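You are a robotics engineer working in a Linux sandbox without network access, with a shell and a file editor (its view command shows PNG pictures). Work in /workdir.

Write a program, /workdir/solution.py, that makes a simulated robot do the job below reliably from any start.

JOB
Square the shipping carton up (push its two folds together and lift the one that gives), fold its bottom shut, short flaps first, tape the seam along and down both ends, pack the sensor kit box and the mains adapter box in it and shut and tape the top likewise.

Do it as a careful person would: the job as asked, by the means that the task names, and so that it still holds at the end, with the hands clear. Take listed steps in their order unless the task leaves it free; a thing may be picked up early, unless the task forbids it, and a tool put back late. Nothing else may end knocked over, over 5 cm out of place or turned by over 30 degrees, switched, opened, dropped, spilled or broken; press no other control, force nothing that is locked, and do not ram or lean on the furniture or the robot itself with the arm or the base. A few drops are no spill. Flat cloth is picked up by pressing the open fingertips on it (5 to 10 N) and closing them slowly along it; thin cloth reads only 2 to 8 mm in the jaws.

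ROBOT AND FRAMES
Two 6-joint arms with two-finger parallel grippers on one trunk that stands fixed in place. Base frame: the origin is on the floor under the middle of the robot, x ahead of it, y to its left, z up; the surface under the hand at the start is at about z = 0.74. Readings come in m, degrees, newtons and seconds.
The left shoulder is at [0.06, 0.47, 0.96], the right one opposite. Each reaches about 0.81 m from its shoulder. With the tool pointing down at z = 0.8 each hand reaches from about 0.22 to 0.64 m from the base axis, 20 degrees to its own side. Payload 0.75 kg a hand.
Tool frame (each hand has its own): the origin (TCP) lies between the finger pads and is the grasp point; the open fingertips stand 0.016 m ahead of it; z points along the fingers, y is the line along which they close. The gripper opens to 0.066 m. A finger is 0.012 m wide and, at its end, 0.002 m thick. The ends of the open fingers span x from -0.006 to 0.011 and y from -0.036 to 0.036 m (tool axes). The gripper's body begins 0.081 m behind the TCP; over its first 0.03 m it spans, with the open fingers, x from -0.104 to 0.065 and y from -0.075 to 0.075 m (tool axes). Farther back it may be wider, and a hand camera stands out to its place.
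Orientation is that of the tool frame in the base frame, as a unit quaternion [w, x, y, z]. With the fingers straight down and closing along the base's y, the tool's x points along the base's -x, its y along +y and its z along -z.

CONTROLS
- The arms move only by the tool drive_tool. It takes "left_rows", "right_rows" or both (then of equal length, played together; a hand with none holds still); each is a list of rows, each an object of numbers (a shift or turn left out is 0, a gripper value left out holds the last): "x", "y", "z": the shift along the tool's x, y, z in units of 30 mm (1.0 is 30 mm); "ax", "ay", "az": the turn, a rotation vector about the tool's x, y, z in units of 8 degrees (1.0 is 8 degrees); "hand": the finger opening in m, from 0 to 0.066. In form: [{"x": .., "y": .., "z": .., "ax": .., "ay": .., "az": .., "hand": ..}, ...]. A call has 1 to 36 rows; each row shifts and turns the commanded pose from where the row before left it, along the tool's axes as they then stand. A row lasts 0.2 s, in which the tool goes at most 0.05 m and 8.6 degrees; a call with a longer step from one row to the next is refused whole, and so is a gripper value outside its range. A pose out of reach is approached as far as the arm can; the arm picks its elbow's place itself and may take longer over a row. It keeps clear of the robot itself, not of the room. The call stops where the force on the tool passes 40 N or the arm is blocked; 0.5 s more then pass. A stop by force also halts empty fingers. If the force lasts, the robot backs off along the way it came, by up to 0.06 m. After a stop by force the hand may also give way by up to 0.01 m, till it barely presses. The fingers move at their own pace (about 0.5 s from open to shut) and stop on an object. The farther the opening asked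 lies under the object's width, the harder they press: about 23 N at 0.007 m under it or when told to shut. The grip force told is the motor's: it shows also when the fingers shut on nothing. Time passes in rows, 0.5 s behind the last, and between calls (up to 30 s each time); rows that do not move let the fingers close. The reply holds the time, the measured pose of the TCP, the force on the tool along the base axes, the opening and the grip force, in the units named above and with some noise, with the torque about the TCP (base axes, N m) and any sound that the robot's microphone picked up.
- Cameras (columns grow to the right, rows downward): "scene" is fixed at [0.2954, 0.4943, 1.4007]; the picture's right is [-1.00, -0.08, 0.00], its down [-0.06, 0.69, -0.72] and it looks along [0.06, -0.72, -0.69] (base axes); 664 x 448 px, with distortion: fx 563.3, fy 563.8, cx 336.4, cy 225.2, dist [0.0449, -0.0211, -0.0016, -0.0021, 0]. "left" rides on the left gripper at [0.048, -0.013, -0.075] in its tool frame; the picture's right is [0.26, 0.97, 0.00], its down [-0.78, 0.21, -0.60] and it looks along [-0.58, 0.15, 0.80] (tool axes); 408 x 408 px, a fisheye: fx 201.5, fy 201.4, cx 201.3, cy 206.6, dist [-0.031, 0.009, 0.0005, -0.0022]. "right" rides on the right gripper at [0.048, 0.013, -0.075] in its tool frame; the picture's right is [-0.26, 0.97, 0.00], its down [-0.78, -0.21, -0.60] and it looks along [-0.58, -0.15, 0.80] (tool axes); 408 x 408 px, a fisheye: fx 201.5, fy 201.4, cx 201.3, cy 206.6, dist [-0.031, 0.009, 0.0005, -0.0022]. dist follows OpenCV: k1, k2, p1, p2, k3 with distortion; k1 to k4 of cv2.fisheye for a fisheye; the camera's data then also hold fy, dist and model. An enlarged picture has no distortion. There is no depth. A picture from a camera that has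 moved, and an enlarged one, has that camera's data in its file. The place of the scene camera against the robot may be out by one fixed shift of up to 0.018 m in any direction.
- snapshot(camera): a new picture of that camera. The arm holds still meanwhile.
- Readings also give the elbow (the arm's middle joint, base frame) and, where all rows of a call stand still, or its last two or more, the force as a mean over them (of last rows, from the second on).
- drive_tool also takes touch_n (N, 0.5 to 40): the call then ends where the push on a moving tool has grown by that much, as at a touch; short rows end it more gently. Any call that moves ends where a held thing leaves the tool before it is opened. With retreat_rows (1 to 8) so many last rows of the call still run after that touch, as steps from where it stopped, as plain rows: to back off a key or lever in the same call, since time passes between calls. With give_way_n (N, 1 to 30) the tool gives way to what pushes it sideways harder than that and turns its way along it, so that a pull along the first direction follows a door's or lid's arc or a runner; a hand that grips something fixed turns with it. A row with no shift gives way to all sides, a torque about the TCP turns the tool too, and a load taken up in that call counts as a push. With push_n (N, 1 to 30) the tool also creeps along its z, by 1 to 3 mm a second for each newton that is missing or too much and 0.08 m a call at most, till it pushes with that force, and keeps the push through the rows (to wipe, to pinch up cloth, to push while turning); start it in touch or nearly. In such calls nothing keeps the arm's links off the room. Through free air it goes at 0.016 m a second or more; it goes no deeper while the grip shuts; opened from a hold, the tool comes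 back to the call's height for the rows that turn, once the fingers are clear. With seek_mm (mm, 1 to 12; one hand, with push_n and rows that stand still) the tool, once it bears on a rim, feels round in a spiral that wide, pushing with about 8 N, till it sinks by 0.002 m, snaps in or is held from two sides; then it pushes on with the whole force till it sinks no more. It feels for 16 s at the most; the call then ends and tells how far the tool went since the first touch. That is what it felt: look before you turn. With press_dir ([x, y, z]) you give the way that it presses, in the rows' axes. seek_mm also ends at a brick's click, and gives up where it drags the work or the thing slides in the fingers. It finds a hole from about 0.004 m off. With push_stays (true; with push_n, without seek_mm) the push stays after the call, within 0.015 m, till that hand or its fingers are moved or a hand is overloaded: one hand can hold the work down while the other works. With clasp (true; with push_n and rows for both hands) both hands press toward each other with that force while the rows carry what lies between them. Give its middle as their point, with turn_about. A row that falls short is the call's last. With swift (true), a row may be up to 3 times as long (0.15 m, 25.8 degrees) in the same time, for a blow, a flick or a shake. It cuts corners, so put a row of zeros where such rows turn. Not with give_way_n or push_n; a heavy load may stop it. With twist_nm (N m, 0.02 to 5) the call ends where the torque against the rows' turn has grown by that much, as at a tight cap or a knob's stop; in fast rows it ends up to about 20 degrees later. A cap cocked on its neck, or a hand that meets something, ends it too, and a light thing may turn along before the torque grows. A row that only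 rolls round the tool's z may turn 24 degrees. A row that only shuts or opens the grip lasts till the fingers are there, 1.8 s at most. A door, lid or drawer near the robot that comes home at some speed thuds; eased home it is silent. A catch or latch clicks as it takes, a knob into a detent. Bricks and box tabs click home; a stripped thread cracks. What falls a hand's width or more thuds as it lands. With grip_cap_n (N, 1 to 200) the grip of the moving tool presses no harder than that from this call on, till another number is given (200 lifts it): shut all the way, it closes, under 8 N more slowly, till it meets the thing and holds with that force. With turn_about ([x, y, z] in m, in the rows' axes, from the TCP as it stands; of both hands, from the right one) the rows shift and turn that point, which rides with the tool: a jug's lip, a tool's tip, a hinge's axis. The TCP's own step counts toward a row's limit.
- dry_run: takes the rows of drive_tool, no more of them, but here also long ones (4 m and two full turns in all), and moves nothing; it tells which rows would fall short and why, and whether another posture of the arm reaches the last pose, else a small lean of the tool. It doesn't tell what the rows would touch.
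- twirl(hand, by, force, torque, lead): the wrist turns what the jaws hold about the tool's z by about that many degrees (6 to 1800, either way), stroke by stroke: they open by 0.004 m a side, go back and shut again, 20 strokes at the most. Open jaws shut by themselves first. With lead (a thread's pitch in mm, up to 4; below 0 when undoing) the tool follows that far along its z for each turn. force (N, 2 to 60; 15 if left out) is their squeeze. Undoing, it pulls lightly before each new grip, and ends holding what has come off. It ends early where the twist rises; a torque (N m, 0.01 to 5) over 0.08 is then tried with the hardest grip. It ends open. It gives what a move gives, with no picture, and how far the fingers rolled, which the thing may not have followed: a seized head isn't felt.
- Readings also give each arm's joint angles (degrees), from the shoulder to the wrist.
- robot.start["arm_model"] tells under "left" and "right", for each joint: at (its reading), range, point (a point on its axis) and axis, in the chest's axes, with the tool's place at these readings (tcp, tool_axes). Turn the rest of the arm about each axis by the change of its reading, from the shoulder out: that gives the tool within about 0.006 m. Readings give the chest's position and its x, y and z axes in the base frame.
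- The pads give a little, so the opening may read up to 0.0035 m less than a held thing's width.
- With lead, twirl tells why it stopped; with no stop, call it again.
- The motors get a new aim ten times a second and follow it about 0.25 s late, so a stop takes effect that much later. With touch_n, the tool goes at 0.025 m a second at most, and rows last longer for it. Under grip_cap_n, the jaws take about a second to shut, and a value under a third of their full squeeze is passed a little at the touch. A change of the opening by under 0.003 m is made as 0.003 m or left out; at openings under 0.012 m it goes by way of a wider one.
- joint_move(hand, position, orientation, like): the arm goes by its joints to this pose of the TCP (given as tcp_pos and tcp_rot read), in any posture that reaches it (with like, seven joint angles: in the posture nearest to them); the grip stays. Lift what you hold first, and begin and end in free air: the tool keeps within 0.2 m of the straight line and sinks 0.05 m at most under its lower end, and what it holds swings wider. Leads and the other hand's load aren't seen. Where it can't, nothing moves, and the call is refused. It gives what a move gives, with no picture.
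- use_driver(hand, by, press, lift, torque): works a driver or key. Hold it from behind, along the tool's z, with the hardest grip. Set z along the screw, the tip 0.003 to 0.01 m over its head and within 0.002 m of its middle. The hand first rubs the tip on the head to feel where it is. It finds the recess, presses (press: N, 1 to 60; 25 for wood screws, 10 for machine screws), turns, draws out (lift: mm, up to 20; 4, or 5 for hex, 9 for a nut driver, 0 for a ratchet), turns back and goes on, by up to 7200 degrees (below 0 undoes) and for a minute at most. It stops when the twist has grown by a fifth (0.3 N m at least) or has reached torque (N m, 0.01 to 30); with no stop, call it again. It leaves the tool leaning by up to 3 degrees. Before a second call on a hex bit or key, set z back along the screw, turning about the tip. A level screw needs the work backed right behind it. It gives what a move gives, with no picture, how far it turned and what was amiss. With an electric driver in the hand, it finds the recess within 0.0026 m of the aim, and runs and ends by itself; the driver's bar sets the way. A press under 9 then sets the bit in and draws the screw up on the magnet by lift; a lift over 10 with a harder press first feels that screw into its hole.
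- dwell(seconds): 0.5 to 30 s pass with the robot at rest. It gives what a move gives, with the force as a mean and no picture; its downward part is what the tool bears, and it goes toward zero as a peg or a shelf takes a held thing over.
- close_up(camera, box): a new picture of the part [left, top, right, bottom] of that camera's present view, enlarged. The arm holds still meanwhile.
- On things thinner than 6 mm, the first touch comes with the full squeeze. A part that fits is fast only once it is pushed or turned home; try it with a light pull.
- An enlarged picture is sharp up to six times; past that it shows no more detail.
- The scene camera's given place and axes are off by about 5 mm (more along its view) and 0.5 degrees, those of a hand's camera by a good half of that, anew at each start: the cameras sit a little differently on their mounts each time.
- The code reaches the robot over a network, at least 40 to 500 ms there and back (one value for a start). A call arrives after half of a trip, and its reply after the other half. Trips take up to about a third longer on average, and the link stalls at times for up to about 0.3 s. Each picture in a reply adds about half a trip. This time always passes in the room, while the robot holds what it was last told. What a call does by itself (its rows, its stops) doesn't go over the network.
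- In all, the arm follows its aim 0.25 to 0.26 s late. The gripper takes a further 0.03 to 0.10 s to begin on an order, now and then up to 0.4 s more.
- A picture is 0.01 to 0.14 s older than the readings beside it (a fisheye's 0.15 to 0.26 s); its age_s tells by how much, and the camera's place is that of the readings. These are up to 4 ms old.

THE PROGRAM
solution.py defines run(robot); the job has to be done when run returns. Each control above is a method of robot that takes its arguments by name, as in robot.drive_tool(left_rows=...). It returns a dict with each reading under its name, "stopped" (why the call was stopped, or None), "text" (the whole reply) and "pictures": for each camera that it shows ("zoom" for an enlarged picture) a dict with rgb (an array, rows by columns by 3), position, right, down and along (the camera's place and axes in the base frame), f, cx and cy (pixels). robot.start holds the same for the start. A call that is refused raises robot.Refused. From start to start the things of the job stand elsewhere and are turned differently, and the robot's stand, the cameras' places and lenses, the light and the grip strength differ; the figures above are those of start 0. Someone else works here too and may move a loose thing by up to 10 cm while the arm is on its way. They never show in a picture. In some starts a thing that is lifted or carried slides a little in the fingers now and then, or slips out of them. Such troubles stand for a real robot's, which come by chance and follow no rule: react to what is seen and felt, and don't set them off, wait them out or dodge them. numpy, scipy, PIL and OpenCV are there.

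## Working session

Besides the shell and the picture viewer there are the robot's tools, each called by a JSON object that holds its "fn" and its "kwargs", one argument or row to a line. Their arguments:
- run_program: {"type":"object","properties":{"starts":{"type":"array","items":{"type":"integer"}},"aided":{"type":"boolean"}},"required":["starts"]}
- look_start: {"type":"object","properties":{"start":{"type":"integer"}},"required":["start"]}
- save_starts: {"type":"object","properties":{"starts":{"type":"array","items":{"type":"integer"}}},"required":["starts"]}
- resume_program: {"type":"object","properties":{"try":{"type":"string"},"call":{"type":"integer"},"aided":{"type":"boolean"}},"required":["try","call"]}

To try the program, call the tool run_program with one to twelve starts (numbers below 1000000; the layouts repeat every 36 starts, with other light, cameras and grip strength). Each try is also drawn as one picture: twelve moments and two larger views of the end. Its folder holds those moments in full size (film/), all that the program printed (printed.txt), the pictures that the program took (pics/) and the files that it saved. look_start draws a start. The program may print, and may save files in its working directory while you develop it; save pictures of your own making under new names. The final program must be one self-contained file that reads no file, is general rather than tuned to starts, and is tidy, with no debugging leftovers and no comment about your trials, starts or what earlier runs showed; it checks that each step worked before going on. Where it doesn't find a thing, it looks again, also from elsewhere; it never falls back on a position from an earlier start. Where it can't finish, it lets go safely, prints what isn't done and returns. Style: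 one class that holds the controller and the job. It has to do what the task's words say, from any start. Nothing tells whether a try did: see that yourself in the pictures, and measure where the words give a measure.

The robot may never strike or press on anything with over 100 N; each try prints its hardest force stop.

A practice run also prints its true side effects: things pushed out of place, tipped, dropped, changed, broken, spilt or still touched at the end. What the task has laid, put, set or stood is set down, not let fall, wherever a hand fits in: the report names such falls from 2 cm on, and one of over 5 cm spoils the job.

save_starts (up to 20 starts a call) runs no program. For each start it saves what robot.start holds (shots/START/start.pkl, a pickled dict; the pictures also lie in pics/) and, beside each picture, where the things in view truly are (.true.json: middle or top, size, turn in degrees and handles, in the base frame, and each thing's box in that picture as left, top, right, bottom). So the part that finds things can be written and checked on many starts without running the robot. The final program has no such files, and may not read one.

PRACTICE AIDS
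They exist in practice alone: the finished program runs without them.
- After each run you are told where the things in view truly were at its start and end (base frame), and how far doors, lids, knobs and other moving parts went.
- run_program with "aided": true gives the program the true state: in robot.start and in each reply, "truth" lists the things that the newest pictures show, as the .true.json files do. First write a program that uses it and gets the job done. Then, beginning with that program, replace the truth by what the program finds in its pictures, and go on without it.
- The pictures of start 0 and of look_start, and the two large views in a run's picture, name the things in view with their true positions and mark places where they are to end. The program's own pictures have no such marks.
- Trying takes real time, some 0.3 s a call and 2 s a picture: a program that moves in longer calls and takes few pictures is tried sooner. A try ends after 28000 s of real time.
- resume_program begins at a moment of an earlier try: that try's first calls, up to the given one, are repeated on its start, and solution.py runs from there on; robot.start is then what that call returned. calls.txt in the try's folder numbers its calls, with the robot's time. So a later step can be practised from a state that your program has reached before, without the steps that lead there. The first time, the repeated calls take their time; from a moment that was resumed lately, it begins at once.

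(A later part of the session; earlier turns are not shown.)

```bash
cd /workdir && cat src/c_arm.py
```

```text
class Arms:
    def __init__(self, robot):
        self.robot = robot
        self.state = robot.start
        self.shoulder = {h: vec(0.06, 0.47 * SIDE[h], 0.96) for h in HANDS}
        self.offset = {h: np.zeros(6) for h in HANDS}
        self.command = {h: self.reading(h)[1] for h in HANDS}
        self.in_step = {h: False for h in HANDS}
        self.target = {h: self.joints(h) for h in HANDS}
        self.bias = {h: np.zeros(6) for h in HANDS}
        self.trend = {h: np.zeros(6) for h in HANDS}
        self.push = {h: np.zeros(3) for h in HANDS}
        self.working_point = {h: TIP * Z for h in HANDS}
        self.solids = {"deck": block((-0.13, 0, DECK - 0.2), (0.6, 1.6, 0.4))}
        self.held = {}
        self.bumps = {h: [] for h in HANDS}
        self.heard = ""
        self.random = np.random.default_rng(0)

    # ---- readings

    def call(self, name, **arguments):
        reply = getattr(self.robot, name)(**arguments)
        if "left_tcp_pos" in reply:
            self.state = reply
        self.heard += reply["text"].partition("heard:")[2].partition("\n")[0]
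        for h in HANDS if reply.get("stopped") else ():
            self.command[h], self.target[h] = self.reading(h)[1], self.joints(h)
            self.bias[h], self.push[h], self.in_step[h] = np.zeros(6), np.zeros(3), False
        return reply

    def reading(self, hand):
        """The joint angles and the tool's pose as the motors tell them."""
        w, x, y, z = self.state[hand + "_tcp_rot"]
        pose = vec(*self.state[hand + "_tcp_pos"]), Rotation.from_quat([x, y, z, w]).as_matrix()
        return vec(*self.state[hand + "_joint angles"])[JOINTS], pose

    def corrected(self, hand, q, pose):
        """The tool's true pose at a reading, by the joint offsets that the calibration has found."""
        (p0, R0), (p1, R1) = self.forward(hand, q), self.forward(hand, q + self.offset[hand])
        return pose[0] + p1 - p0, R1 @ R0.T @ pose[1]

    def pose(self, hand):
        return self.corrected(hand, *self.reading(hand))

    def tips(self, hand):
        p, R = self.pose(hand)
        return p + TIP * R[:, 2]

    def joints(self, hand):
        return self.reading(hand)[0] + self.offset[hand]

    def opening(self, hand):
        return self.state[hand + "_grip_width"]

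    def has_lost(self, hand):
        return hand in self.held and self.opening(hand) < self.held[hand]["width"] - 0.006

    def goal(self, hand):
        return self.forward(hand, self.target[hand])

    # ---- kinematics

    def links(self, hand, q):
        """Elbow, wrist, TCP, tool axes and joint axes for one set of joint angles or an array of them."""
        q = np.asarray(q, float)
        s = -SIDE[hand]
        R1 = turn(2, s * q[..., 0])
        R2 = R1 @ turn(1, q[..., 1])
        R3 = R2 @ turn(1, q[..., 2])
        R4 = R3 @ turn(2, s * q[..., 3])
        R = R4 @ turn(1, q[..., 4]) @ turn(2, s * q[..., 5])
        elbow = self.shoulder[hand] + R2 @ ELBOW
        wrist = elbow + FOREARM * R3[..., 2]
        axes = [s * R1[..., 2], R1[..., 1], R1[..., 1], s * R3[..., 2], R4[..., 1], s * R[..., 2]]
        return elbow, wrist, wrist + HAND * R[..., 2], R, axes

    def forward(self, hand, q):
        return self.links(hand, q)[2:4]

    def levers(self, hand, q, point):
        """For each joint, its axis and how far it shifts a point of the tool per radian."""
        elbow, wrist, tcp, R, axes = self.links(hand, q)
        pivots = np.array([self.shoulder[hand]] * 2 + [elbow] + [wrist] * 3)
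        return np.array(axes), np.cross(axes, tcp + R @ point - pivots)

    def yielding(self, hand, q, force):
        """How far the soft joints give (degrees) when the hand's working point presses with a force."""
        return np.degrees(self.levers(hand, q, self.working_point[hand])[1] @ force / STIFFNESS)

    def spare(self, hand, q):
        """How many degrees joint angles keep from the joints' limits and from a straight wrist or elbow."""
        q = q - self.offset[hand]
        return min((q - LOW).min(), (HIGH - q).min(), np.abs(q[..., 4]).min() - 8, (q[..., 2].min() - 21) / 2.5)

    def inverse(self, hand, pose, bend):
        """Joint angles for a pose with the wrist bent to the side `bend` (+1 or -1); None if out of reach."""
        p, R = pose
        s = -SIDE[hand]
        w = p - HAND * R[:, 2] - self.shoulder[hand]
        upper, lean = np.linalg.norm(ELBOW), np.arctan2(ELBOW[0], ELBOW[2])
        c = (w @ w - upper ** 2 - FOREARM ** 2) / (2 * upper * FOREARM)
        if abs(c) > 0.99:
            return None
        e = np.arccos(c)
        q2 = np.arctan2(np.hypot(w[0], w[1]), w[2]) - np.arctan2(FOREARM * np.sin(e), upper + FOREARM * c) - lean
        M = (turn(2, bearing(w)) @ turn(1, np.degrees(q2 + e + lean))).T @ R
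        q = np.degrees([s * np.arctan2(w[1], w[0]), q2, e + lean,
                        s * np.arctan2(bend * M[1, 2], bend * M[0, 2]),
                        bend * np.arccos(np.clip(M[2, 2], -1, 1)),
                        s * np.arctan2(bend * M[2, 1], -bend * M[2, 0])])
        return q if self.spare(hand, q) >= 0 else None

    def follow(self, hand, poses, bend):
        """Joint angles along a row of close poses; None if the wrist would jump or a pose is out of reach."""
        path = []
        for pose in poses:
            q = self.inverse(hand, pose, bend)
            if q is None or (path and np.abs(q - path[-1]).max() > 60):
                return None
            path.append(q)

    # ---- keeping clear

    def spheres(self, hand, q, width=None, loaded=True):
        """Balls that cover the hand, its load and the arm: centres (..., n, 3) and radii."""
        y = (self.opening(hand) if width is None else width) / 2
        fingers = [(0, s * (y + out), z, r) for s in (-1, 1)
                   for out, z, r in ((0.001, 0.009, 0.007), (0.004, -0.008, 0.011), (0.008, -0.03, 0.017),
                                     (0.012, -0.058, 0.024))]
        body = [(0, -0.056, -0.092, 0.021), (0, 0.056, -0.092, 0.021), (0, 0, -0.1, 0.035),
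                (0.047, -0.013 * SIDE[hand], -0.088, 0.02), (-0.08, 0, -0.1, 0.028), (-0.05, 0, -0.125, 0.028),
                (0, 0, -0.15, 0.035)]
        local = np.vstack([fingers, body, *([self.held[hand]["balls"]] if loaded and hand in self.held else [])])
        elbow, wrist, tcp, R, _ = self.links(hand, q)
        tool = tcp[..., None, :] + np.einsum("...ij,nj->...ni", R, local[:, :3])
        arm = [wrist + (elbow - wrist) * t for t in np.linspace(0, 1, 6)]
        arm += [elbow + (self.shoulder[hand] - elbow) * t for t in (0.25, 0.5, 0.75, 1)]
        return np.concatenate([tool, np.stack(arm, -2)], -2), np.r_[local[:, 3], [0.038] * 6, [0.05] * 4]

    def clearance(self, hand, q, ignore=(), width=None):
        """The least distance of the arm at each set of joint angles from the known things and from the robot."""
        points, radii = self.spheres(hand, q, width, "load" not in ignore)
        low = slice(8 * ("table" in ignore), -2)
        gaps = [(points[..., low, 2] - TABLE - radii[low]).min(-1)]
        gaps += [(gap_to(solid, points) - radii).min(-1) for name, solid in self.solids.items() if name not in ignore]
        pairs = [(points[..., 8:-10, :], radii[8:-10], points[..., -8:, :], radii[-8:] - 0.02)]
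        if "mate" not in ignore:
            mate = HANDS[hand == "left"]
            pairs.append((points, radii, *self.spheres(mate, self.target[mate])))
        for a, ra, b, rb in pairs:
            apart = np.linalg.norm(a[..., :, None, :] - b[..., None, :, :], axis=-1) - ra[:, None] - rb
            gaps.append(apart.min((-1, -2)))
        return np.min(gaps, axis=0)

    def choose(self, options, ignore=(), width=None, bends=(1, -1)):
        """Of (hand, poses, merit) options, the one that its arm goes through most freely: hand, poses, bend, score."""
        best = None, None, None, 0
        for hand, way, merit in sorted(options, key=lambda option: -option[2]):
            for bend in bends if 12 * merit > best[3] else ():
                path = self.follow(hand, between(way), bend)
                if path is not None:
                    gap = self.clearance(hand, path, ["mate", *ignore], width).min()
                    detour = np.abs(path[0] - self.target[hand]).max() / (600 if hand in self.held else 4000)
                    bumps = sum(np.abs(path - q).max(1).min() < 12 for q in self.bumps[hand])
                    score = min(self.spare(hand, path) + 2, 1000 * gap, 12) * merit * (1 - detour) * 0.3 ** bumps
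                    if score > best[3]:
                        best = hand, way, bend, score
        return best

    def route(self, hand, end):
        """Corners in joint space from where the arm is to `end`, clear of everything known."""
        start = self.target[hand]
        weight = vec(1.0, 1.0, 0.8, 0.4, 0.5, 0.25)
        ends = self.clearance(hand, np.array([start, end]))

        def free(a, b):
            q = np.linspace(a, b, int(np.abs((b - a) * weight).max() / 1.5) + 2)
            need = 0.04
            for at, gap in zip((start, end), ends):
                need = np.minimum(need, gap - 0.002 + 0.001 * np.linalg.norm((q - at) * weight, axis=1))
            return np.all(self.clearance(hand, q) >= need)

        line = [blend(self.forward(hand, start), self.forward(hand, end), t) for t in np.linspace(0, 1, 17)]
        arcs = (self.follow(hand, [(p + Z * lift * np.sin(np.pi * k / 16), R) for k, (p, R) in enumerate(line)], np.sign(end[4]))
                for lift in (0, 0.03, 0.06, 0.1, 0.14) if hand in self.held and start[4] * end[4] > 0)
        for corners in (*arcs, [start, end]):
            if corners is not None and all(map(free, corners, corners[1:])):
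                return corners
        trees = [[(start, None)], [(end, None)]]
        for attempt in range(1500):
            mine, theirs = trees[attempt % 2], trees[1 - attempt % 2]
            base = mine[self.random.integers(len(mine))][0]
            q = base + self.random.normal(0, 12, 6) / weight + vec(0, -6, -3, 0, 0, 0)
            q = np.clip(q, np.maximum(LOW, vec(-40, -70, 20, -175, -105, -175)), HIGH)
            near = min(mine, key=lambda node: np.linalg.norm((node[0] - q) * weight))
            if not free(near[0], q):
                continue
            mine.append((q, near))
            near = min(theirs, key=lambda node: np.linalg.norm((node[0] - q) * weight))
            if free(q, near[0]):
                halves = []
                for node in (mine[-1], near)[::1 - 2 * (attempt % 2)]:
                    halves.append([])
                    while node:
                        halves[-1].append(node[0])
                        node = node[1]
                corners = halves[0][::-1] + halves[1]
                for _ in range(40):
                    i = self.random.integers(1, len(corners) - 1) if len(corners) > 2 else 0
                    for share in (1, 0.5, 0.2) if i else ():
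                        q = corners[i] + share * ((corners[i - 1] + corners[i + 1]) / 2 - corners[i])
                        if free(corners[i - 1], q) and free(q, corners[i + 1]):
                            corners[i:i + 1] = [] if share == 1 else [q]
                            break
                return corners
        raise Trouble(f"no clear way for the {hand} arm")

    # ---- moving

    def play(self, paths, grip=None, push=None, **options):
        """Run joint paths of equal length. `push` gives the force that a hand is to press with at each point."""
        count = len(next(iter(paths.values())))
        poses = {}
        for h, path in paths.items():
            aims = []
            for q, force in zip(path, np.broadcast_to((push or {}).get(h, self.push[h]), (count, 3))):
                self.trend[h] = np.clip(self.trend[h] + (q - self.target[h]) / 0.15, -1, 1)
                self.target[h], self.push[h] = q, force
                aims.append(q - self.offset[h] + self.bias[h] + LAG * self.trend[h] - SAG + self.yielding(h, q, force))
            poses[h] = [self.command[h]] + list(zip(*self.forward(h, np.clip(aims, LOW - 1.5, HIGH + 1.5))))
        rows = {h: [] for h in paths}
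        for i in range(count):
            parts = max(steps(poses[h][i], poses[h][i + 1], 0.048, 8.4) for h in paths)
            for h in paths:
                for k in range(parts):
                    (p0, R0), (p, R) = (blend(poses[h][i], poses[h][i + 1], t / parts) for t in (k, k + 1))
                    step = np.r_[R0.T @ (p - p0) / 0.03, np.degrees(rotvec(R0.T @ R)) / 8]
                    rows[h].append(dict(zip(("x", "y", "z", "ax", "ay", "az"), step.tolist())))
        for h in paths:
            self.command[h] = poses[h][-1]
            if grip and h in grip:
                rows[h][0]["hand"] = float(grip[h])
        for first in range(0, len(rows[h]), 36):
            reply = self.call("drive_tool", **{h + "_rows": rows[h][first:first + 36] for h in rows}, **options)
            if reply["stopped"]:
                for h in paths:
                    self.bumps[h].append(self.target[h])
                raise Trouble(reply["stopped"].partition(" (the")[0])
            for h in paths:
                self.in_step[h] &= "out of reach" not in reply["text"]
                if self.has_lost(h):
                    raise Trouble(f"the {self.held[h]['name']} has slipped out")

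    def go(self, pace=0.025, grip=None, push=None, **ways):
        """Move each named hand in straight lines through a pose or a list of poses, `pace` m a row.

        `push` gives the force that a hand is to press with at its pose, or one for each of its poses."""
        ways = {h: [self.goal(h)] + ([way] if isinstance(way, tuple) else list(way)) for h, way in ways.items()}
        pushes = {h: [self.push[h], *np.broadcast_to((push or {}).get(h, self.push[h]), (len(way) - 1, 3))]
                  for h, way in ways.items()}
        poses, forces = {h: [] for h in ways}, {h: [] for h in ways}
        for i in range(max(map(len, ways.values())) - 1):
            legs = {h: np.minimum((i, i + 1), len(way) - 1) for h, way in ways.items()}
            parts = max(steps(ways[h][a], ways[h][b], pace, min(7, 400 * pace)) for h, (a, b) in legs.items())
            for h, (a, b) in legs.items():
                poses[h] += [blend(ways[h][a], ways[h][b], (k + 1) / parts) for k in range(parts)]
                forces[h] += list(np.linspace(pushes[h][a], pushes[h][b], parts + 1)[1:])
        paths = {h: self.follow(h, poses[h], np.sign(self.target[h][4])) for h in ways}
        require(all(path is not None for path in paths.values()), "a move lies out of reach")
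        self.play(paths, grip, forces)

    def shift(self, pace=0.025, grip=None, **moves):
        """Move hands by vectors, ending any push."""
        self.go(pace, grip, {h: np.zeros(3) for h in moves},
                **{h: (self.goal(h)[0] + move, self.goal(h)[1]) for h, move in moves.items()})

    def approach(self, *choices, grip=None, exactly=True):
        """Take hands through free air to the first poses of their chosen ways, and give the ways by hand."""
        for hand, way, bend, _ in choices:
            if hand is None:
                raise Trouble("no hand can reach")
            self.swing(hand, self.inverse(hand, way[0], bend), grip)
        if exactly:
            self.settle(*(choice[0] for choice in choices))
        return {choice[0]: choice[1] for choice in choices}

    def swing(self, hand, end, grip=None):
        corners, path = self.route(hand, end), []
        for a, b in zip(corners, corners[1:]):
            fine = list(zip(*self.forward(hand, np.linspace(a, b, 21))))
            parts = max(20 * max(steps(p, q, 0.04, 7.5, whole=False) for p, q in zip(fine, fine[1:])),
                        np.abs(b - a).max() / 8)
            path += list(np.linspace(a, b, int(parts * (1.3 if hand in self.held else 1)) + 2)[1:])
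        self.bias[hand] = np.zeros(6)
        self.play({hand: path}, None if grip is None else {hand: grip}, {hand: np.zeros(3)})
        if not self.in_step[hand] or np.linalg.norm(self.pose(hand)[0] - self.goal(hand)[0]) > 0.015:
            p, R = self.command[hand]
            x, y, z, w = Rotation.from_matrix(R).as_quat().tolist()
            with suppress(self.robot.Refused):
                self.call("joint_move", hand=hand, position=p.tolist(), orientation=[w, x, y, z],
                          like=list(self.state[hand + "_joint angles"]))
                self.in_step[hand] = True

    def settle(self, *hands, within=0.002):
        """Take out what the soft joints lag behind their aim, in free air."""
        for _ in range(4):
            off = [h for h in hands if np.linalg.norm(self.pose(h)[0] - self.goal(h)[0]) > within]
            if not off:
                break
            for h in off:
                short = self.target[h] - self.joints(h)
                self.bias[h] = np.clip(self.bias[h] + 0.7 * short, -2, 2)
                self.trend[h] = np.clip(self.trend[h] + short / 0.2, -1, 1)
            self.play({h: [self.target[h]] * 2 for h in off})

    def grip(self, **widths):
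        self.call("drive_tool", **{h + "_rows": [{"hand": float(w)}] for h, w in widths.items()})

    def release(self, hand, width=0.066):
        self.grip(**{hand: width})
        self.held.pop(hand, None)
        self.working_point[hand] = TIP * Z

    def back_off(self):
        """Draw both hands back and up from whatever they touch, as far as they can go."""
        low = sorted((h for h in HANDS if self.tips(h)[2] < TABLE + 0.22), key=lambda h: -self.tips(h)[2])
        for (back, up), h in product(((0.03, 0), (0.01, 0.025), (0, 0.03)), low):
            with suppress(Trouble):
                self.shift(0.012, **{h: up * Z - back * self.goal(h)[1][:, 2]})
```

```bash
cd /workdir && cat src/f_tape.py
```

```text
class Tape(Job):
    # ---- the tape gun

    def gun_choice(self, centre, yaw):
        G = turn(2, yaw)
        options = [("right", [(centre + G @ GRASP + Z * up, turn(2, skew) @ G @ GUN_TOOL) for up in (0.06, 0, 0.06)],
                    0.9 ** abs(skew)) for skew in (0, 3, -3, 6, -6, 9, -9)]
        return self.choose(options, [GUN, "handle", "table", "load"], 0.06, bends=(1,))

    def hold_gun(self, offset, axes):
        self.gun_in_hand = self.gun_seen = offset, axes
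        self.hold("right", GUN, offset, axes, GUN_BALLS)
        self.working_point["right"] = offset + axes @ ROLLER

    def see_gun_in_hand(self):
        """Measure where the gun's origin and its axes lie in the tool's frame; tells whether it showed well."""
        view, (p, R) = dict(self.look("right"), slopes=np.zeros((6, 12))), self.pose("right")
        scatter = block_diag(np.diag([0.007, 0.001, 0.006, 1.5, 6, 2]) ** 2, self.doubt)

        def held(v):
            spin = axes @ rotation(np.radians(v[3:6]))
            return offset + axes @ (v[:3] + GRASP) - spin @ GRASP, spin

        best = 0.6
        for droop, (offset, axes) in product((0, 8, -8, 16), (self.gun_seen, self.gun_in_hand)):
            values, _, quality = self.fit([view], lambda v: gun_shape(p + R @ held(v)[0], R @ held(v)[1]),
                                          vec(0, 0, 0, 0, droop, 0), scatter, (45, 22, 10, 4))
            if 'DRAW' in globals() and (quality > best or not droop and best == 0.6): self._hand = values[:6] * (1000, 1000, 1000, 1, 1, 1), quality
            if quality > best:
                best, self.gun_seen = quality, held(values)
            if best > 0.7:
                break
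        return best > 0.6

    def close_on_handle(self, way):
        self.go(0.015, right=blend(way[0], way[1], 0.6))
        self.settle("right")
        self.go(0.01, right=way[1])
        self.settle("right")
        self.grip(right=0)
        if abs(self.opening("right") - 0.0215) > 0.004:
            self.release("right", 0.06)
            raise Trouble("the grip on the tape gun missed")
        del self.solids[GUN], self.solids["handle"]

    def handle_error(self):
        """How far the handle shows from its noted place when the gun's height and tilt are left free."""
        centre, yaw = self.things[GUN]

        def lying(v):
            return centre + v[:3], turn(2, yaw) @ rotation(np.radians(v[3:]))

        values, quality = self.locate([self.look("right")], lambda v: gun_shape(*lying(v)), np.zeros(6), (0.01, 0.01, 0.008, 2, 2, 3))
        origin, G = lying(values)
        if 'DRAW' in globals(): print('   handle', ((origin + (G - turn(2, yaw)) @ GRASP - centre) * 1000).round(), round(quality, 2))
        return (origin - centre + (G - turn(2, yaw)) @ GRASP) * (quality > 0.65)

    def take_gun(self):
        self.come_to(GUN, lambda: self.gun_choice(*self.things[GUN]), 0.06)
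        hand, way = self.gun_choice(*self.things[GUN])[:2]
        self.gun_home = self.gun_home or self.things[GUN]
        require(hand and self.lie == "face up", "the tape gun can't be gripped as it lies")
        error = self.handle_error()
        self.close_on_handle([(p + error, R) for p, R in way])
        self.hold_gun(-GUN_TOOL.T @ GRASP, GUN_TOOL.T)
        self.go(0.015, right=way[2])

    def return_gun(self):
        """Lay the gun back. Its head droops in the fingers, and is turned level again as it meets the table."""
        centre, yaw = self.gun_home
        way = self.approach(self.gun_choice(centre, yaw))["right"]
        self.note("gun over")
        self.go(0.008, right=way[1], push={"right": -2 * Z})
        self.release("right", 0.06)
        self.lie = "face up"
        self.note_place(GUN, (*centre[:2], yaw))
        self.go(0.015, right=way[2], push={"right": np.zeros(3)})
        if self.recheck(GUN, [self.look("right")]) < 0.03 and self.lie == "face up":
            self.gun_home = None

    def lay_gun_flat(self):
        """Tip a gun that stands on its edge onto its side with a fingertip, face up if there is room."""
        centre, yaw = self.things[GUN]
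        G = turn(2, yaw) @ LIES[self.lie][0]
        top = vec(*(centre + G @ ROLL)[:2], TABLE + 0.095)
        options = [("right", [tips_at(top + side * G[:, 2] * off + Z * up, aim(bearing(top - self.shoulder["right"]), pitch))
                              for off, up in ((0.055, 0.05), (0.055, 0), (-0.035, 0), (-0.035, 0.06))], merit)
                   for (side, merit), pitch in product(((1, 1), (-1, 0.3)), (80, 60, 45))]
        way = self.approach(self.choose(options, [GUN, "handle"], 0), grip=0)["right"]
        self.go(0.008, right=way[1:])

    def hang_gun(self):
        """Lift the gun by the end of its handle, so that it swings down between the fingers."""
        for _ in range(2):
            centre, yaw = self.things[GUN]
            G = turn(2, yaw) @ LIES[self.lie][0]
            end, options = centre + G @ TAIL, []
            for back, pitch, inward in product((0, 180), (90, 72, 55), (0, 0.08, 0.16)):
                R, upright = aim(yaw + back, pitch), aim(yaw + back, 90)
                top = end + unit((self.shoulder["right"] + 0.3 * X - end) * (1, 1, 0)) * inward + Z * 0.29
                options.append(("right", [(end - 0.07 * R[:, 2], R), (end, R), (end + 0.2 * Z, R), (top, upright)], pitch / 90 - inward))
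            way = self.approach(self.choose(options, [GUN, "handle", "table"], 0.06), grip=0.06)["right"]
            if self.recheck(GUN, [self.look("right")]) < 0.006:
                break
        self.close_on_handle(way)
        side = np.sign(G[:, 1] @ way[1][1][:, 1])
        axes = np.column_stack([Z, side * Y, -side * X])
        self.hold_gun(-axes @ TAIL, axes)
        self.go(0.012, right=way[2:])

    def lay_hanging_gun(self):
        """Set the hanging gun's nose on the table near its place, and lower its handle so that it lies face up."""
        (centre, yaw), options = self.gun_home, []
        for nearer, turned in product((0.02, 0.06, 0.1), (0, 12, -12)):
            G = turn(2, yaw + turned)
            nose = centre + G @ (NOSE - nearer * X)
            R = G @ turn(1, 90) @ self.gun_in_hand[1].T
            way = [(nose + G @ turn(1, angle) @ (TAIL - NOSE) + Z * up, R)
                   for angle, up in ((85, 0.025), (85, 0), (70, 0), (52, 0), (34, 0), (16, 0), (0, 0), (0, 0.08))]
            options.append(("right", way, 1 - nearer - abs(turned) / 200))
        way = self.approach(self.choose(options, ["load", "table"], 0.06))["right"]
        self.note("gun hangs")
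        self.go(0.01, right=way[1:-1], push={"right": -2 * Z})
        self.release("right", 0.06)
        self.go(0.015, right=way[-1], push={"right": np.zeros(3)})

    def put_gun_back(self):
        """Lay the gun back in its place, from the hand or from wherever it has fallen."""
        for _ in range(8):
            if not self.gun_home:
                return
            if "right" in self.held:
                hanging = self.gun_in_hand[1][2, 0] > 0.99
                self.lay_hanging_gun() if hanging else self.return_gun()
                continue
            self.find(GUN, self.overview("right"))
            self.note("gun found")
            if not self.lie.startswith("face"):
                self.lay_gun_flat()
            elif self.lie == "face up" and self.gun_choice(*self.things[GUN])[3] > 3:
                self.take_gun()
            else:
                self.hang_gun()
        require(not self.gun_home, "the tape gun isn't back in its place")

    # ---- taping

    def roller_at(self, along, up, lean):
        """The right hand's pose with the roller's axle at a place over the seam and the handle leaning ahead."""
        t, w = self.carton[1].T[:2]
        offset, axes = self.gun_in_hand
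        tool = rotation(w * np.radians(lean)) @ np.column_stack([-Z, -t, w]) @ axes.T
        return self.spot(along, self.steer, up) - tool @ (offset + axes @ ROLLER), tool

    def holding_choice(self):
        """A way for the left hand to press both long flaps down, then to move aside and hold the carton by its rim."""
        yaw = self.place[2] + 180
        ways = [[tips_at(self.spot(along, across, HIGH_HINGE + SKIN + up), aim(yaw + swing, pitch))
                 for along, across, up, swing, pitch in ((0.01, 0, 0.08, 0, first), (0.01, 0, 0.04, 0, first), (0.01, 0, 0, 0, first),
                                                         (0.01, 0, 0.03, 0, first), (0.07, -0.03, 0.048, 0, first),
                                                         (0.055, -0.052, 0.033, -48, 45), (0.055, -0.052, 0, -48, 45),
                                                         (0.055, -0.06, 0.05, -48, 45))] for first in (50, 57, 44)]
        return self.on_carton("left", ways, 0.06, [1, 0.9, 0.8])

    def taping_choice(self):
        way = [self.roller_at(*stage[:3]) for stage in TAPE_START + TAPE_UP + TAPE_ON + TAPE_OFF + TAPE_DOWN + TAPE_CLEAR]
        return self.choose([("right", way, 1)], ["carton", *FLAPS], 0.02, bends=(1,))

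    def taping_place(self):
        """The place and turn of the carton at which both arms can best tape it."""
        start, best = self.place.copy(), (0, None)
        sagged = GUN_TOOL.T @ turn(1, 10)
        self.gun_in_hand = -sagged @ GRASP, sagged
        for yaw, y, x in product((127, 122, 132), (-0.155, -0.135, -0.175), self.station() + vec(0, 0.025, -0.025)):
            self.place_carton(self.stance, x, y, yaw)
            score = min(self.taping_choice()[3], self.holding_choice()[3], 8)
            if score > best[0]:
                score = min(score, least(self.carry_choices(start, self.place, 0.01)))
                if 'DRAW' in globals(): print('   station', self.place, round(score, 1))
                best = max(best, (score, (x, y, yaw)), key=lambda option: option[0])
            if best[0] >= 8:
                break
        self.place_carton(self.stance, *start)
        if best[1] is None:
            raise Trouble("no room to tape the carton")
        return best[1]

    def roll(self, stages):
        """Take the roller through its stages. While the tape hangs on the carton, only a lost gun ends this."""
        t, bend = self.carton[1][:, 0], np.sign(self.target["right"][4])
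        for along, up, lean, ahead, upward in stages:
            for change in (0, -2, 2, -4, 4, -7, 7):
                try:
                    self.go(0.006, left=self.goal("left"), right=self.roller_at(along, up, lean + change),
                            push={"left": self.push["left"] * Z - 0.6 * ahead * t, "right": ahead * t + upward * Z})
                    break
                except Trouble:
                    require(not self.has_lost("right"), "the tape gun has slipped out")
                    if self.inverse("right", self.roller_at(along, up, lean + change), bend) is not None:
                        break
            self.note(f"roll {along} {up} {lean} {change}")

    def roller_place(self):
        """Where the roller last showed: along the seam, beside it, and above the carton's middle."""
        (offset, axes), (p, R) = self.gun_seen, self.pose("right")
        return (p + R @ (offset + axes @ ROLLER) - self.carton[0]) @ self.carton[1]

    def follow_seam(self, stages):
        """Roll through stages, and steer the roller back to the seam after each; gives its place on the carton."""
        for stage in stages:
            before = self.roller_place()[2]
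            self.heard = ""
            self.roll([stage])
            seen = self.see_gun_in_hand()
            along, aside, up = self.roller_place()
            self.steer = np.clip(self.steer - 0.6 * aside * seen, -0.016, 0.016)
            self.note(f"steer {along * 1000:.0f} {aside * 1000:.0f} {up * 1000:.0f} > {self.steer * 1000:.0f} |")
            self.rips += self.heard.count("rip")
            self.torn |= "snap" in self.heard and min(before, up) > 0.005
            if along < stage[0] - 0.045:
                self.roll([(along, 0.1, stage[2] / 2, 0, 0), TAPE_CLEAR[-1]])
                raise Trouble("the roller is stuck")
        return along, aside, up

    def tape_wall(self, stages):
        """Roll along an end wall; ease off and do it again while the roll stays silent or the roller ends beside the seam."""
        steer, (first, height, tilt, _, _) = self.steer, stages[0]
        for again in range(3):
            if again:
                self.steer = steer
                self.follow_seam([(1.1 * first, height, tilt, 0, 0)])
            before = self.rips
            _, aside, _ = self.follow_seam([(along, up, lean, ahead * self.firmness, upward) for along, up, lean, ahead, upward in stages])
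            if self.rips > before and abs(aside) < 0.01:
                break
            self.firmness = np.clip(self.firmness + (0.2 if abs(aside) < 0.01 else -0.15), 0.7, 1.5)

    def lay_strip(self):
        """Lay one strip up the right end, along the seam and down the left end."""
        for _ in range(3):
            self.approach(self.taping_choice(), exactly=False)
            if self.see_gun_in_hand():
                break
            self.shift(right=0.05 * Z)
        else:
            raise Trouble("can't make out the tape gun in the hand")
        self.note("steer 0 0")
        self.hold_gun(*self.gun_seen)
        self.confirm_carton("left")
        hold = self.approach(self.holding_choice(), grip=0.06)["left"]
        self.go(0.01, left=hold[1])
        self.go(0.008, left=hold[2], push={"left": -10 * Z})
        self.place_carton(self.stance, *self.place, near=90, far=90)
        self.note("held")
        self.roll(TAPE_START[:1])
        self.settle("right")
        self.follow_seam(TAPE_START[1:])
        self.torn = False
        self.tape_wall(TAPE_UP)
        self.follow_seam(TAPE_ON)
        self.go(0.015, left=hold[3], push={"left": np.zeros(3)})
        self.go(0.015, {"left": 0}, left=hold[4:6])
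        self.go(0.008, left=hold[6], push={"left": -11 * Z})
        self.mark('mid')
        top = self.follow_seam(TAPE_OFF)[2]
        for stage in TAPE_EDGE:
            if self.follow_seam([stage])[2] < top - 0.009:
                break
        self.tape_wall(TAPE_DOWN)
        self.mark('laid')

    def cut(self):
        """Lean the gun back onto its blade and draw it away; the roll is heard if the tape still hangs on."""
        for more in (0, 3, 6):
            self.roll([(along, up, lean - more, *push) for along, up, lean, *push in TAPE_CUT])
            self.heard = ""
            self.roll(TAPE_CLEAR[:1])
            if "rip" not in self.heard.rpartition("snap")[2]:
                break
        self.roll(TAPE_CLEAR[1:])
        self.shift(0.015, left=Z * 0.05)

    def is_taped(self):
        """Whether the tape lies on both long flaps all along the seam, and down both ends."""
        seam = np.any([self.shows_tape(view, SEAM) for view in self.views], 0)
        ends = [self.shows_tape(view, [(SIDE[view["hand"]] * (LONG + SKIN), 0, up) for up in (0.038, 0.026)]) for view in self.views]
        if 'DRAW' in globals(): print('   tape', seam * 1, np.array(ends).ravel() * 1)
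        return min(self.flaps["near"], self.flaps["far"]) > 68 and seam.all() and np.all(ends)

    def tape(self):
        if not self.strip_laid:
            self.steer = 0.0
            self.carry(self.taping_place())
            self.mark('carried')
            self.take_gun()
            self.lay_strip()
            self.cut()
            self.strip_laid = True
        self.put_gun_back()
        self.see_carton()
        self.strip_laid = False
        if self.torn or not self.is_taped():
            self.firmness = min(self.firmness + 0.15, 1.5)
            raise Trouble("the tape broke on the way" if self.torn else "the tape doesn't lie right")

    # ---- the job

    def recover(self):
        """After a mishap, get both hands free and empty, and see how things stand."""
        lost = [(h, thing["name"]) for h, thing in self.held.items() if self.has_lost(h)]
        for hand, name in lost:
            self.release(hand)
        self.back_off()
        for hand in [h for h, thing in self.held.items() if thing["name"] in BOXES]:
            self.put_on_deck(hand)
        self.put_gun_back()
        if self.stance in ("inverted", "upright"):
            self.see_carton()
        for name in self.things.keys() & BOXES.keys() - self.solids.keys() - self.packed:
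            self.find(name)

    def succeeds(self, what, step):
        for attempt in range(ATTEMPTS):
            try:
                if attempt:
                    self.recover()
                step()
                return True
            except (Trouble, self.robot.Refused) as trouble:
                print(f"Could not {what}: {trouble}.")
                self.note("trouble")
        with suppress(Trouble):
            self.recover()
        return False

    def steps(self):
        return [("look over the table", self.survey),
                ("set the two boxes aside", self.clear_table),
                ("square the carton up", self.square_up),
                ("stand it on its top", self.stand_up),
                ("fold its bottom shut", self.shut_bottom),
                ("tape its bottom", self.tape),
                ("turn it over", self.turn_over),
                (f"pack the {ADAPTER}", partial(self.pack, ADAPTER)),
                (f"pack the {KIT}", partial(self.pack, KIT)),
                ("fold its top shut", self.shut_top),
                ("tape its top", self.tape)]

    def work(self):
        steps = self.steps()
        while steps and self.succeeds(*steps[0]):
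            self.mark(steps[0][0])
            del steps[0]
        for hand in HANDS:
            with suppress(Trouble):
                self.stand_by(hand)
        print("Not done: " + "; ".join(what for what, _ in steps) + "." if steps else "The carton is packed and taped.")
```

```bash
cd /workdir && cat src/a_geom.py src/d_sight.py
```

```text
from contextlib import suppress
from functools import partial
from itertools import cycle, product

import numpy as np
import cv2
from scipy.linalg import block_diag
from scipy.spatial.transform import Rotation

X, Y, Z = np.eye(3)
HANDS = ("left", "right")
SIDE = {"left": 1, "right": -1}
ATTEMPTS = 5

# The arm: link lengths (m), joint ranges (degrees) and the fingertips' lead over the TCP.
ELBOW = np.array([0.0596, 0.0, 0.3])
FOREARM, HAND, TIP = 0.3, 0.1998, 0.016
JOINTS = [0, 1, 3, 4, 5, 6]
LOW = np.array([-175.0, -104, 2, -175, -105, -175]) + 2
HIGH = np.array([175.0, 70, 178, 175, 126, 175]) - 2
STIFFNESS = np.array([45.0, 230, 200, 60, 45, 10.5])
LAG = np.array([0.2, 0.55, 0.42, 0.1, 0.2, 0.3])
SAG = np.array([0.0, 0.35, 0.3, 0.3, 0.0, -0.3])
TABLE, DECK = 0.74, 0.833

# The carton's frame: x along the seam to the robot's left, y across it to the near side, origin amid the walls.
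LONG, WIDE, LOW_HINGE, HIGH_HINGE, FLAP, SKIN = 0.107, 0.0765, 0.0465, 0.0505, 0.075, 0.002
FLAPS = {"left": X, "right": -X, "near": Y, "far": -Y}
MIDDLE_HEIGHT = {"lying": TABLE + WIDE + SKIN, "inverted": TABLE + HIGH_HINGE + FLAP, "upright": TABLE + HIGH_HINGE + SKIN}
KIT, ADAPTER, GUN, PACK = "sensor kit box", "mains adapter box", "tape gun", "flat carton"
BOXES = {ADAPTER: np.array([0.082, 0.05, 0.04]), KIT: np.array([0.11, 0.054, 0.04])}
BOX_BALLS = np.array([(along, 0, 0, 0.032) for along in (-0.03, 0, 0.03)])

# The tape gun's frame: origin amid its handle, x towards the roller, z along the roller's axle.
TAIL, GRASP, ROLL, ROLLER = np.array([(-0.042, 0, 0), (0.038, 0, -0.003), (0.1255, 0.027, 0), (0.23, -0.033, 0)])
NOSE = np.array([0.244, 0, -0.028])
GUN_BALLS = np.array([(-0.045, 0, 0, 0.022), (-0.005, 0, 0, 0.022), (*ROLL, 0.062),
                      (0.19, -0.02, 0, 0.033), (0.226, -0.028, 0, 0.028)])


class Trouble(Exception):
    """A step that could not be done."""


def require(condition, trouble):
    if not condition:
        raise Trouble(trouble)


def vec(*values):
    return np.array(values, float)


def unit(v):
    return np.asarray(v, float) / np.linalg.norm(v)


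def wrap(degrees, period=360):
    return (degrees + period / 2) % period - period / 2


def turn(axis, degrees):
    """Rotation matrices about base axis 0, 1 or 2, for one angle or an array of them."""
    a = np.radians(degrees)
    R = np.zeros(np.shape(a) + (3, 3))
    i, j = (axis + 1) % 3, (axis + 2) % 3
    R[..., axis, axis] = 1
    R[..., i, i] = R[..., j, j] = np.cos(a)
    R[..., j, i] = np.sin(a)
    R[..., i, j] = -np.sin(a)
    return R


def rotvec(R):
    return Rotation.from_matrix(R).as_rotvec()


def rotation(v):
    return Rotation.from_rotvec(v).as_matrix()


def heading(degrees):
    return turn(2, degrees)[:, 0]


def bearing(v):
    return float(np.degrees(np.arctan2(v[1], v[0])))


def aim(yaw, pitch, roll=0):
    """Tool axes: pointing along `yaw`, `pitch` below the level; at roll 0 the camera bracket is on top."""
    return turn(2, yaw) @ turn(1, 90 + pitch) @ turn(2, roll)


def tips_at(point, R):
    """The tool pose that puts the fingertips at a point."""
    return np.asarray(point, float) - TIP * R[:, 2], R


def blend(a, b, t):
    return a[0] + (b[0] - a[0]) * t, rotation(rotvec(b[1] @ a[1].T) * t) @ a[1]


def block(centre, size, R=np.eye(3)):
    """A cuboid to keep clear of."""
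    return np.asarray(centre, float), np.asarray(size, float) / 2, R


def gap_to(solid, points):
    centre, half, R = solid
    d = np.abs((points - centre) @ R) - half
    return np.linalg.norm(np.maximum(d, 0), axis=-1) + np.minimum(d.max(axis=-1), 0)


def steps(a, b, shift, degrees, whole=True):
    """How many steps of at most this shift and turn lead from one pose to another."""
    angle = np.degrees(np.arccos(np.clip((np.sum(a[1] * b[1]) - 1) / 2, -1, 1)))
    count = max(np.linalg.norm(b[0] - a[0]) / shift, angle / degrees)
    return max(1, int(np.ceil(count))) if whole else count


def between(poses):
    """The poses with others filled in between them."""
    filled = [poses[0]]
    for a, b in zip(poses, poses[1:]):
        parts = steps(a, b, 0.04, 12)
        filled += [blend(a, b, (k + 1) / parts) for k in range(parts)]
    return filled


def least(choices):
    """The lowest score among some hands' chosen ways."""
    return min(choice[3] for choice in choices)


def flap_frame(name, angle):
    """In the carton's frame: the middle of an upper flap's hinge, and its axes along, away from and off the hinge."""
    out, a = FLAPS[name], np.radians(angle)
    hinge = out * (LONG, WIDE, 0) + Z * (LOW_HINGE if out[0] else HIGH_HINGE)
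    return hinge, np.column_stack([np.cross(Z, out), Z * np.cos(a) - out * np.sin(a), out * np.cos(a) + Z * np.sin(a)])


GUN_TOOL = aim(0, 51, 180)
# How the gun can lie: its axes at yaw 0, and its handle's height over the table.
LIES = {"face up": (np.eye(3), 0.029), "face down": (turn(0, 180), 0.029),
        "on its roll": (turn(1, -21) @ turn(0, -90), 0.033), "on its roller": (turn(1, -7) @ turn(0, 90), 0.018)}
# Opening the flat carton: the angle of its short walls, and the push along them (N).
OPENING = [(11, 6), (11, 9), (11, 12), (25, 11), (40, 9), (55, 7), (72, 6), (92, 6), (108, 6), (124, 5), (108, 5), (92, 4)]
SHORT_FOLD = (0, 25, 50, 75, 100, 122)
# How a box goes in: its middle along the seam and over the table, and how far the hand leans to the left.
SET_DOWN = {ADAPTER: [(-0.03, 0.22, 18), (-0.035, 0.08, 18), (-0.052, 0.045, 18)],
            KIT: [(-0.015, 0.22, 14), (0, 0.13, 5), (0.015, 0.08, 0), (0.015, 0.047, 0), (0, 0.044, 0), (0, 0.028, 0)]}
SEAM = [(along, across, HIGH_HINGE + SKIN) for along in np.linspace(-0.09, 0.09, 5) for across in (-0.008, 0.008)]
# The roller's way: its axle along the seam and up, the gun's lean ahead, and the push along the seam and up (N).
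TAPE_START = [(-0.16, 0.012, -40, 0, 0), (-0.135, 0.012, -40, 0, 0)]
TAPE_UP = [(-0.1213, 0.012, -40, 5, 0), (-0.1213, 0.027, -40, 5, 1.5), (-0.1213, 0.043, -34, 5, 1.5)]
TAPE_ON = [(-0.1213, 0.055, -26, 2.5, 1.5), (-0.1213, 0.069, -20, 0.5, 1.5), (-0.105, 0.07, -15, 1, 0),
           (-0.095, 0.0648, -10, 1, -5), (-0.06, 0.0648, 0, 1, -6), (-0.02, 0.0648, 15, 1, -6)]
TAPE_OFF = [(0.01, 0.0648, 19, 1, -6), (0.04, 0.0648, 23, 1, -5.5), (0.07, 0.0648, 28, 1, -5), (0.095, 0.0648, 38, 0.5, -4.5)]
TAPE_EDGE = [(0.112, 0.063, 46, 0.5, -3)] + [(along, 0.054, 53, 0, -1) for along in (0.122, 0.13, 0.138, 0.146)]
TAPE_DOWN = [(0.1213, 0.05, 57, -5.5, -1), (0.1213, 0.04, 62, -6.5, 0), (0.1213, 0.028, 62, -6.5, 0)]
TAPE_CUT = [(0.1213, 0.022, 62, -6.5, 0), (0.1213, 0.023, 52, -4, 0), (0.1213, 0.024, 44, -4, 0), (0.1213, 0.024, 37, -3, 0)]
TAPE_CLEAR = [(0.155, 0.029, 38, 0, 0), (0.15, 0.09, 25, 0, 0), (-0.08, 0.11, 0, 0, 0)]
# Where else to look for the carton: changes of its x, y and yaw, the least first.
NEARBY = sorted(product((0, 0.045, -0.045, 0.09, -0.09), (0, 0.045, -0.045, 0.09, -0.09), (0, 22, -22)),
                key=lambda move: np.hypot(*move[:2]) + 0.002 * abs(move[2]))
class Sight(Arms):
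    def __init__(self, robot):
        super().__init__(robot)
        self.mount = {h: np.zeros(3) for h in HANDS}
        one_arm = np.diag([0.6, 0.5, 0.6, 2.7, 1.2, 2.8]) ** 2
        self.doubt = block_diag(one_arm, one_arm)
        self.things = {}
        self.lie = "face up"
        self.solids["unknown"] = block((0.55, 0, TABLE), (0.7, 1.6, 0.26))

    # ---- looking

    def look(self, hand):
        picture = self.call("snapshot", camera=hand)["pictures"][hand]
        q, (p, R) = self.reading(hand)
        y = self.opening(hand) / 2
        mate = HANDS[hand == "left"]
        fingers = [(0.002, s * (y + out), z, r) for s in (-1, 1)
                   for out, z, r in ((0.001, 0.011, 0.008), (0.004, 0, 0.011), (0.008, -0.013, 0.015),
                                     (0.013, -0.028, 0.02), (0.022, -0.04, 0.026), (0.02, -0.06, 0.026))]
        view = {key: picture[key] for key in ("f", "fy", "cx", "cy", "dist")}
        view.update(hand=hand, reading=(q, (p, R)), colour=cv2.GaussianBlur(picture["rgb"].astype("f4"), (0, 0), 0.7) + 12,
                    camera=((picture["position"] - p) @ R, np.array([picture[k] for k in ("right", "down", "along")]) @ R),
                    fingers=np.array(fingers), mate=self.spheres(mate, self.joints(mate)))
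        return self.placed(view)

    def placed(self, view):
        """A view with its camera and the robot's outline where the calibration now puts them."""
        hand, (q, pose) = view["hand"], view["reading"]
        p, R = self.corrected(hand, q, pose)
        axes, shifts = self.levers(hand, q + self.offset[hand], TIP * Z)
        slopes = np.zeros((6, 2, 6))
        slopes[:, HANDS.index(hand)] = np.hstack([axes, np.radians(shifts)]).T
        centres, radii = view["mate"]
        return dict(view, position=p + R @ (view["camera"][0] + self.mount[hand]), axes=view["camera"][1] @ R.T,
                    tips=p + TIP * R[:, 2], slopes=slopes.reshape(6, 12),
                    robot=(np.vstack([p + view["fingers"][:, :3] @ R.T, centres]), np.r_[view["fingers"][:, 3], radii + 0.008]))

    def watch(self, hand, point, attitudes, distance):
        """Look at a point from the first of the (yaw, pitch, roll) attitudes that can be had, or else from the shoulder."""
        tools = [aim(*attitude) for attitude in attitudes]
        tools += [aim(bearing(point - self.shoulder[hand]), pitch) for pitch in (55, 70, 38)]
        options = [(hand, [tips_at(point - R[:, 2] * distance, R)], 0.9 ** k) for k, R in enumerate(tools)]
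        self.approach(self.choose(options, width=0.066), grip=0.066, exactly=False)
        return self.look(hand)

    def overview(self, hand, pitches=(92, 66)):
        """Look over a hand's half of the table."""
        y = 0.14 if hand == "left" else -0.3
        spots = [(vec(0.34 + (92 - pitch) * 0.0015, y, 1.05), pitch) for pitch in pitches]
        return [self.watch(hand, spot, [(0, pitch), (0, pitch - 8), (0, pitch + 8)], 0) for spot, pitch in spots]

    def fit(self, views, shape, guess, scatter, reaches=(20, 8, 4)):
        """Fit a shape's values and corrections of the joint offsets, whose common covariance is `scatter`."""
        n = len(guess)
        slopes = block_diag(np.eye(n), np.vstack([view["slopes"] for view in views]))
        noise = np.r_[np.zeros(n), np.tile([0.25] * 3 + [0.001] * 3, len(views))]
        prior, spread = np.r_[guess, np.zeros(6 * len(views))], slopes @ scatter @ slopes.T + np.diag(noise ** 2)
        values, left, quality = align(views, shape, prior, spread, reaches)
        gain = np.linalg.solve(spread, slopes @ scatter).T
        return np.r_[guess, np.zeros(12)] + gain @ (values - prior), scatter - gain @ (spread - left) @ gain.T, quality

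    def locate(self, views, shape, guess, spread):
        """A shape's values near a guess, and the share of its outline that shows there."""
        values, _, quality = self.fit(views, shape, guess, block_diag(np.diag(spread) ** 2, self.doubt))
        return values[:-12], quality

    def shape_of(self, name, floor, lie):
        if name == GUN:
            axes, height = LIES[lie]
            return lambda v: gun_shape(vec(v[0], v[1], TABLE + height), turn(2, v[2]) @ axes)
        if name == PACK:
            return pack_shape
        return box_shape(name, floor, carton_shape(self.stance)(self.carton_state()[1])[0] if self.stance == "upright" else ())

    def search(self, name, views, floor=TABLE, enough=0.48):
        """Where on the table or the deck a thing shows in some views; None if it doesn't."""
        best, merit = None, 0
        for guess, score in candidates(views, name, floor):
            for end, lie in product((0,) if name in BOXES else (0, 180), LIES if name == GUN else [self.lie]):
                values, quality = self.locate(views, self.shape_of(name, floor, lie), guess + (0, 0, end), (0.012, 0.012, 5))
                if 'LOUD' in globals(): print('   search', name, lie, values, round(score, 2), round(quality, 2))
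                on_deck = gap_to(self.solids["deck"], vec(*values[:2], DECK - 0.01)) < 0
                if on_deck == (floor == DECK) and score > 0.12 and quality > enough and score * quality ** 2 > merit:
                    best, merit, self.lie = values, score * quality ** 2, lie
        return best

    def note_place(self, name, values, floor=TABLE):
        """Keep a thing's place (x, y, yaw) and keep clear of it."""
        x, y, yaw = values
        height = {GUN: LIES[self.lie][1], PACK: 0.007}.get(name, 0.02)
        centre, R = vec(x, y, floor + height), turn(2, yaw)
        self.things[name] = centre, wrap(yaw)
        if name == GUN:
            R = R @ LIES[self.lie][0]
            self.solids[GUN] = block(centre + R @ (0.157, 0.018, 0), (0.172, 0.127, 0.058), R)
            self.solids["handle"] = block(centre, (0.14, 0.03, 0.04), R)
        else:
            self.solids[name] = block(centre, (0.36, 0.25, 0.014) if name == PACK else BOXES[name], R)

    def find(self, name, views=(), enough=0.48):
        """Find a thing in the views at hand, or else in new ones from elsewhere."""
        for pitches in (None, (92, 66), (80, 55)):
            if pitches:
                views = self.overview("left", pitches) + self.overview("right", pitches)
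            for floor in (TABLE, DECK) if name in BOXES else (TABLE,):
                if views and (values := self.search(name, views, floor, enough)) is not None:
                    return self.note_place(name, values, floor)
        raise Trouble(f"can't find the {name}")

    def recheck(self, name, views):
        """Look for a thing where it was, or else all over the table; tell by how much its place has changed."""
        before, yaw = self.things[name]
        floor = DECK if before[2] > DECK else TABLE
        values, quality = self.locate(views, self.shape_of(name, floor, self.lie), (*before[:2], yaw), (0.008, 0.008, 4))
        if 'DRAW' in globals(): print('   recheck', name, values, round(quality, 2))
        if quality > 0.55:
            self.note_place(name, values, floor)
        else:
            self.find(name, views)
        centre, now = self.things[name]
        return np.linalg.norm(centre - before) + 0.001 * abs(wrap(now - yaw))

    # ---- getting ready

    def calibrate(self, views):
        """Find the joints' offsets from how the flat carton shows in one view after another."""
        scatter = None
        for view in views:
            view, quality = self.placed(view), 0
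            if scatter is not None:
                values, narrowed, quality = self.fit([view], pack_shape, place, scatter, (30, 14, 7, 4))
            if quality < 0.38 and (guess := self.search(PACK, [view], enough=0.3)) is not None:
                fresh = block_diag(np.diag([0.04, 0.04, 8]) ** 2, self.doubt)
                values, narrowed, quality = self.fit([view], pack_shape, guess, fresh)
            if 'LOUD' in globals(): print('   calib', view['hand'], round(quality, 2), values if quality else '')
            if quality >= 0.38:
                place, scatter, self.doubt = values[:3], narrowed, narrowed[3:, 3:]
                self.note_place(PACK, place)
                for hand, change in zip(HANDS, values[3:].reshape(2, 6)):
                    self.offset[hand] = self.offset[hand] + change
                    self.target[hand] = self.target[hand] + change

    def map_table(self, views):
        """Find the table's near edge and what else stands on the table."""
        matches, sights = zip(*(chart(view, "table", TABLE) for view in views))
        free = np.any([cv2.medianBlur(match.astype(np.float32), 5) > 0.38 for match in matches], 0)
        seen = np.any(sights, 0)
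        share = free.sum(1) / np.maximum(seen.sum(1), 20)
        self.edge = GRID[np.argmax(share > 0.5), 0, 0]
        other = seen & ~free & (GRID[..., 0] > self.edge + 0.02)
        for name in (KIT, ADAPTER, GUN, "handle"):
            other &= gap_to(self.solids[name], GRID + Z * (TABLE + 0.02)) > (0.012 if name in BOXES else 0.03)
        tall = cv2.morphologyEx(other.astype(np.uint8), cv2.MORPH_OPEN, np.ones((9, 9), np.uint8)) > 0
        fronts = np.where(tall, GRID[..., 0], 1.0).min(0)
        first = 0
        for j in range(1, len(fronts) + 1):
            if j == len(fronts) or np.ptp(fronts[first:j + 1]) > 0.02:
                x, (y0, y1) = fronts[first:j].min(), GRID[0, [first, j - 1], 1]
                if x < self.edge + 0.5:
                    self.solids[f"clutter {j}"] = block((x + 0.2, (y0 + y1) / 2, TABLE), (0.43, y1 - y0 + 0.03, 0.26))
                first = j
        self.solids["back"] = block((self.edge + 0.65, 0, TABLE), (0.3, 1.6, 0.62))
        del self.solids["unknown"]

    def survey(self):
        views = {}
        for hand in HANDS if self.tips("right")[1] < -0.15 else HANDS[::-1]:
            self.mount[hand] = np.zeros(3)
            views[hand] = self.overview(hand)
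            view = dict(views[hand][-1], robot=(np.zeros((0, 3)), np.zeros(0)))
            p, R = self.pose(hand)
            error = align([view], finger_shape(p, R), np.zeros(6), np.diag([0.25] * 3 + [0.003] * 3) ** 2, (14, 6, 3))[0]
            self.mount[hand] = error[3:] @ R - 0.002 * Z
        views = [self.placed(view) for view in views["right"] + views["left"]]
        self.find(PACK, views, 0.3)
        for hand, attitudes in (("right", [(80, 70, 0), (60, 52, 90)]), ("left", [(-45, 68, 0), (-90, 55, 0), (-90, 52, 90)])):
            for yaw, pitch, roll in attitudes:
                others = [(yaw * share, pitch - lower, roll) for lower in (0, 10, 20) for share in (1, 0.7, 0.45)]
                with suppress(Trouble):
                    views.append(self.watch(hand, self.things[PACK][0], others, 0.24))
            self.stand_by(hand)
        self.calibrate(views)
        views = [self.placed(view) for view in views]
        for name in (GUN, KIT, ADAPTER):
            self.find(name, views[:4])
        self.map_table(views)

    def stand_by(self, *hands):
        for hand in hands:
            self.approach(self.choose([(hand, [tips_at(vec(0.3, 0.36 * SIDE[hand], 1.06), aim(0, 80))], 1)]), exactly=False)
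```

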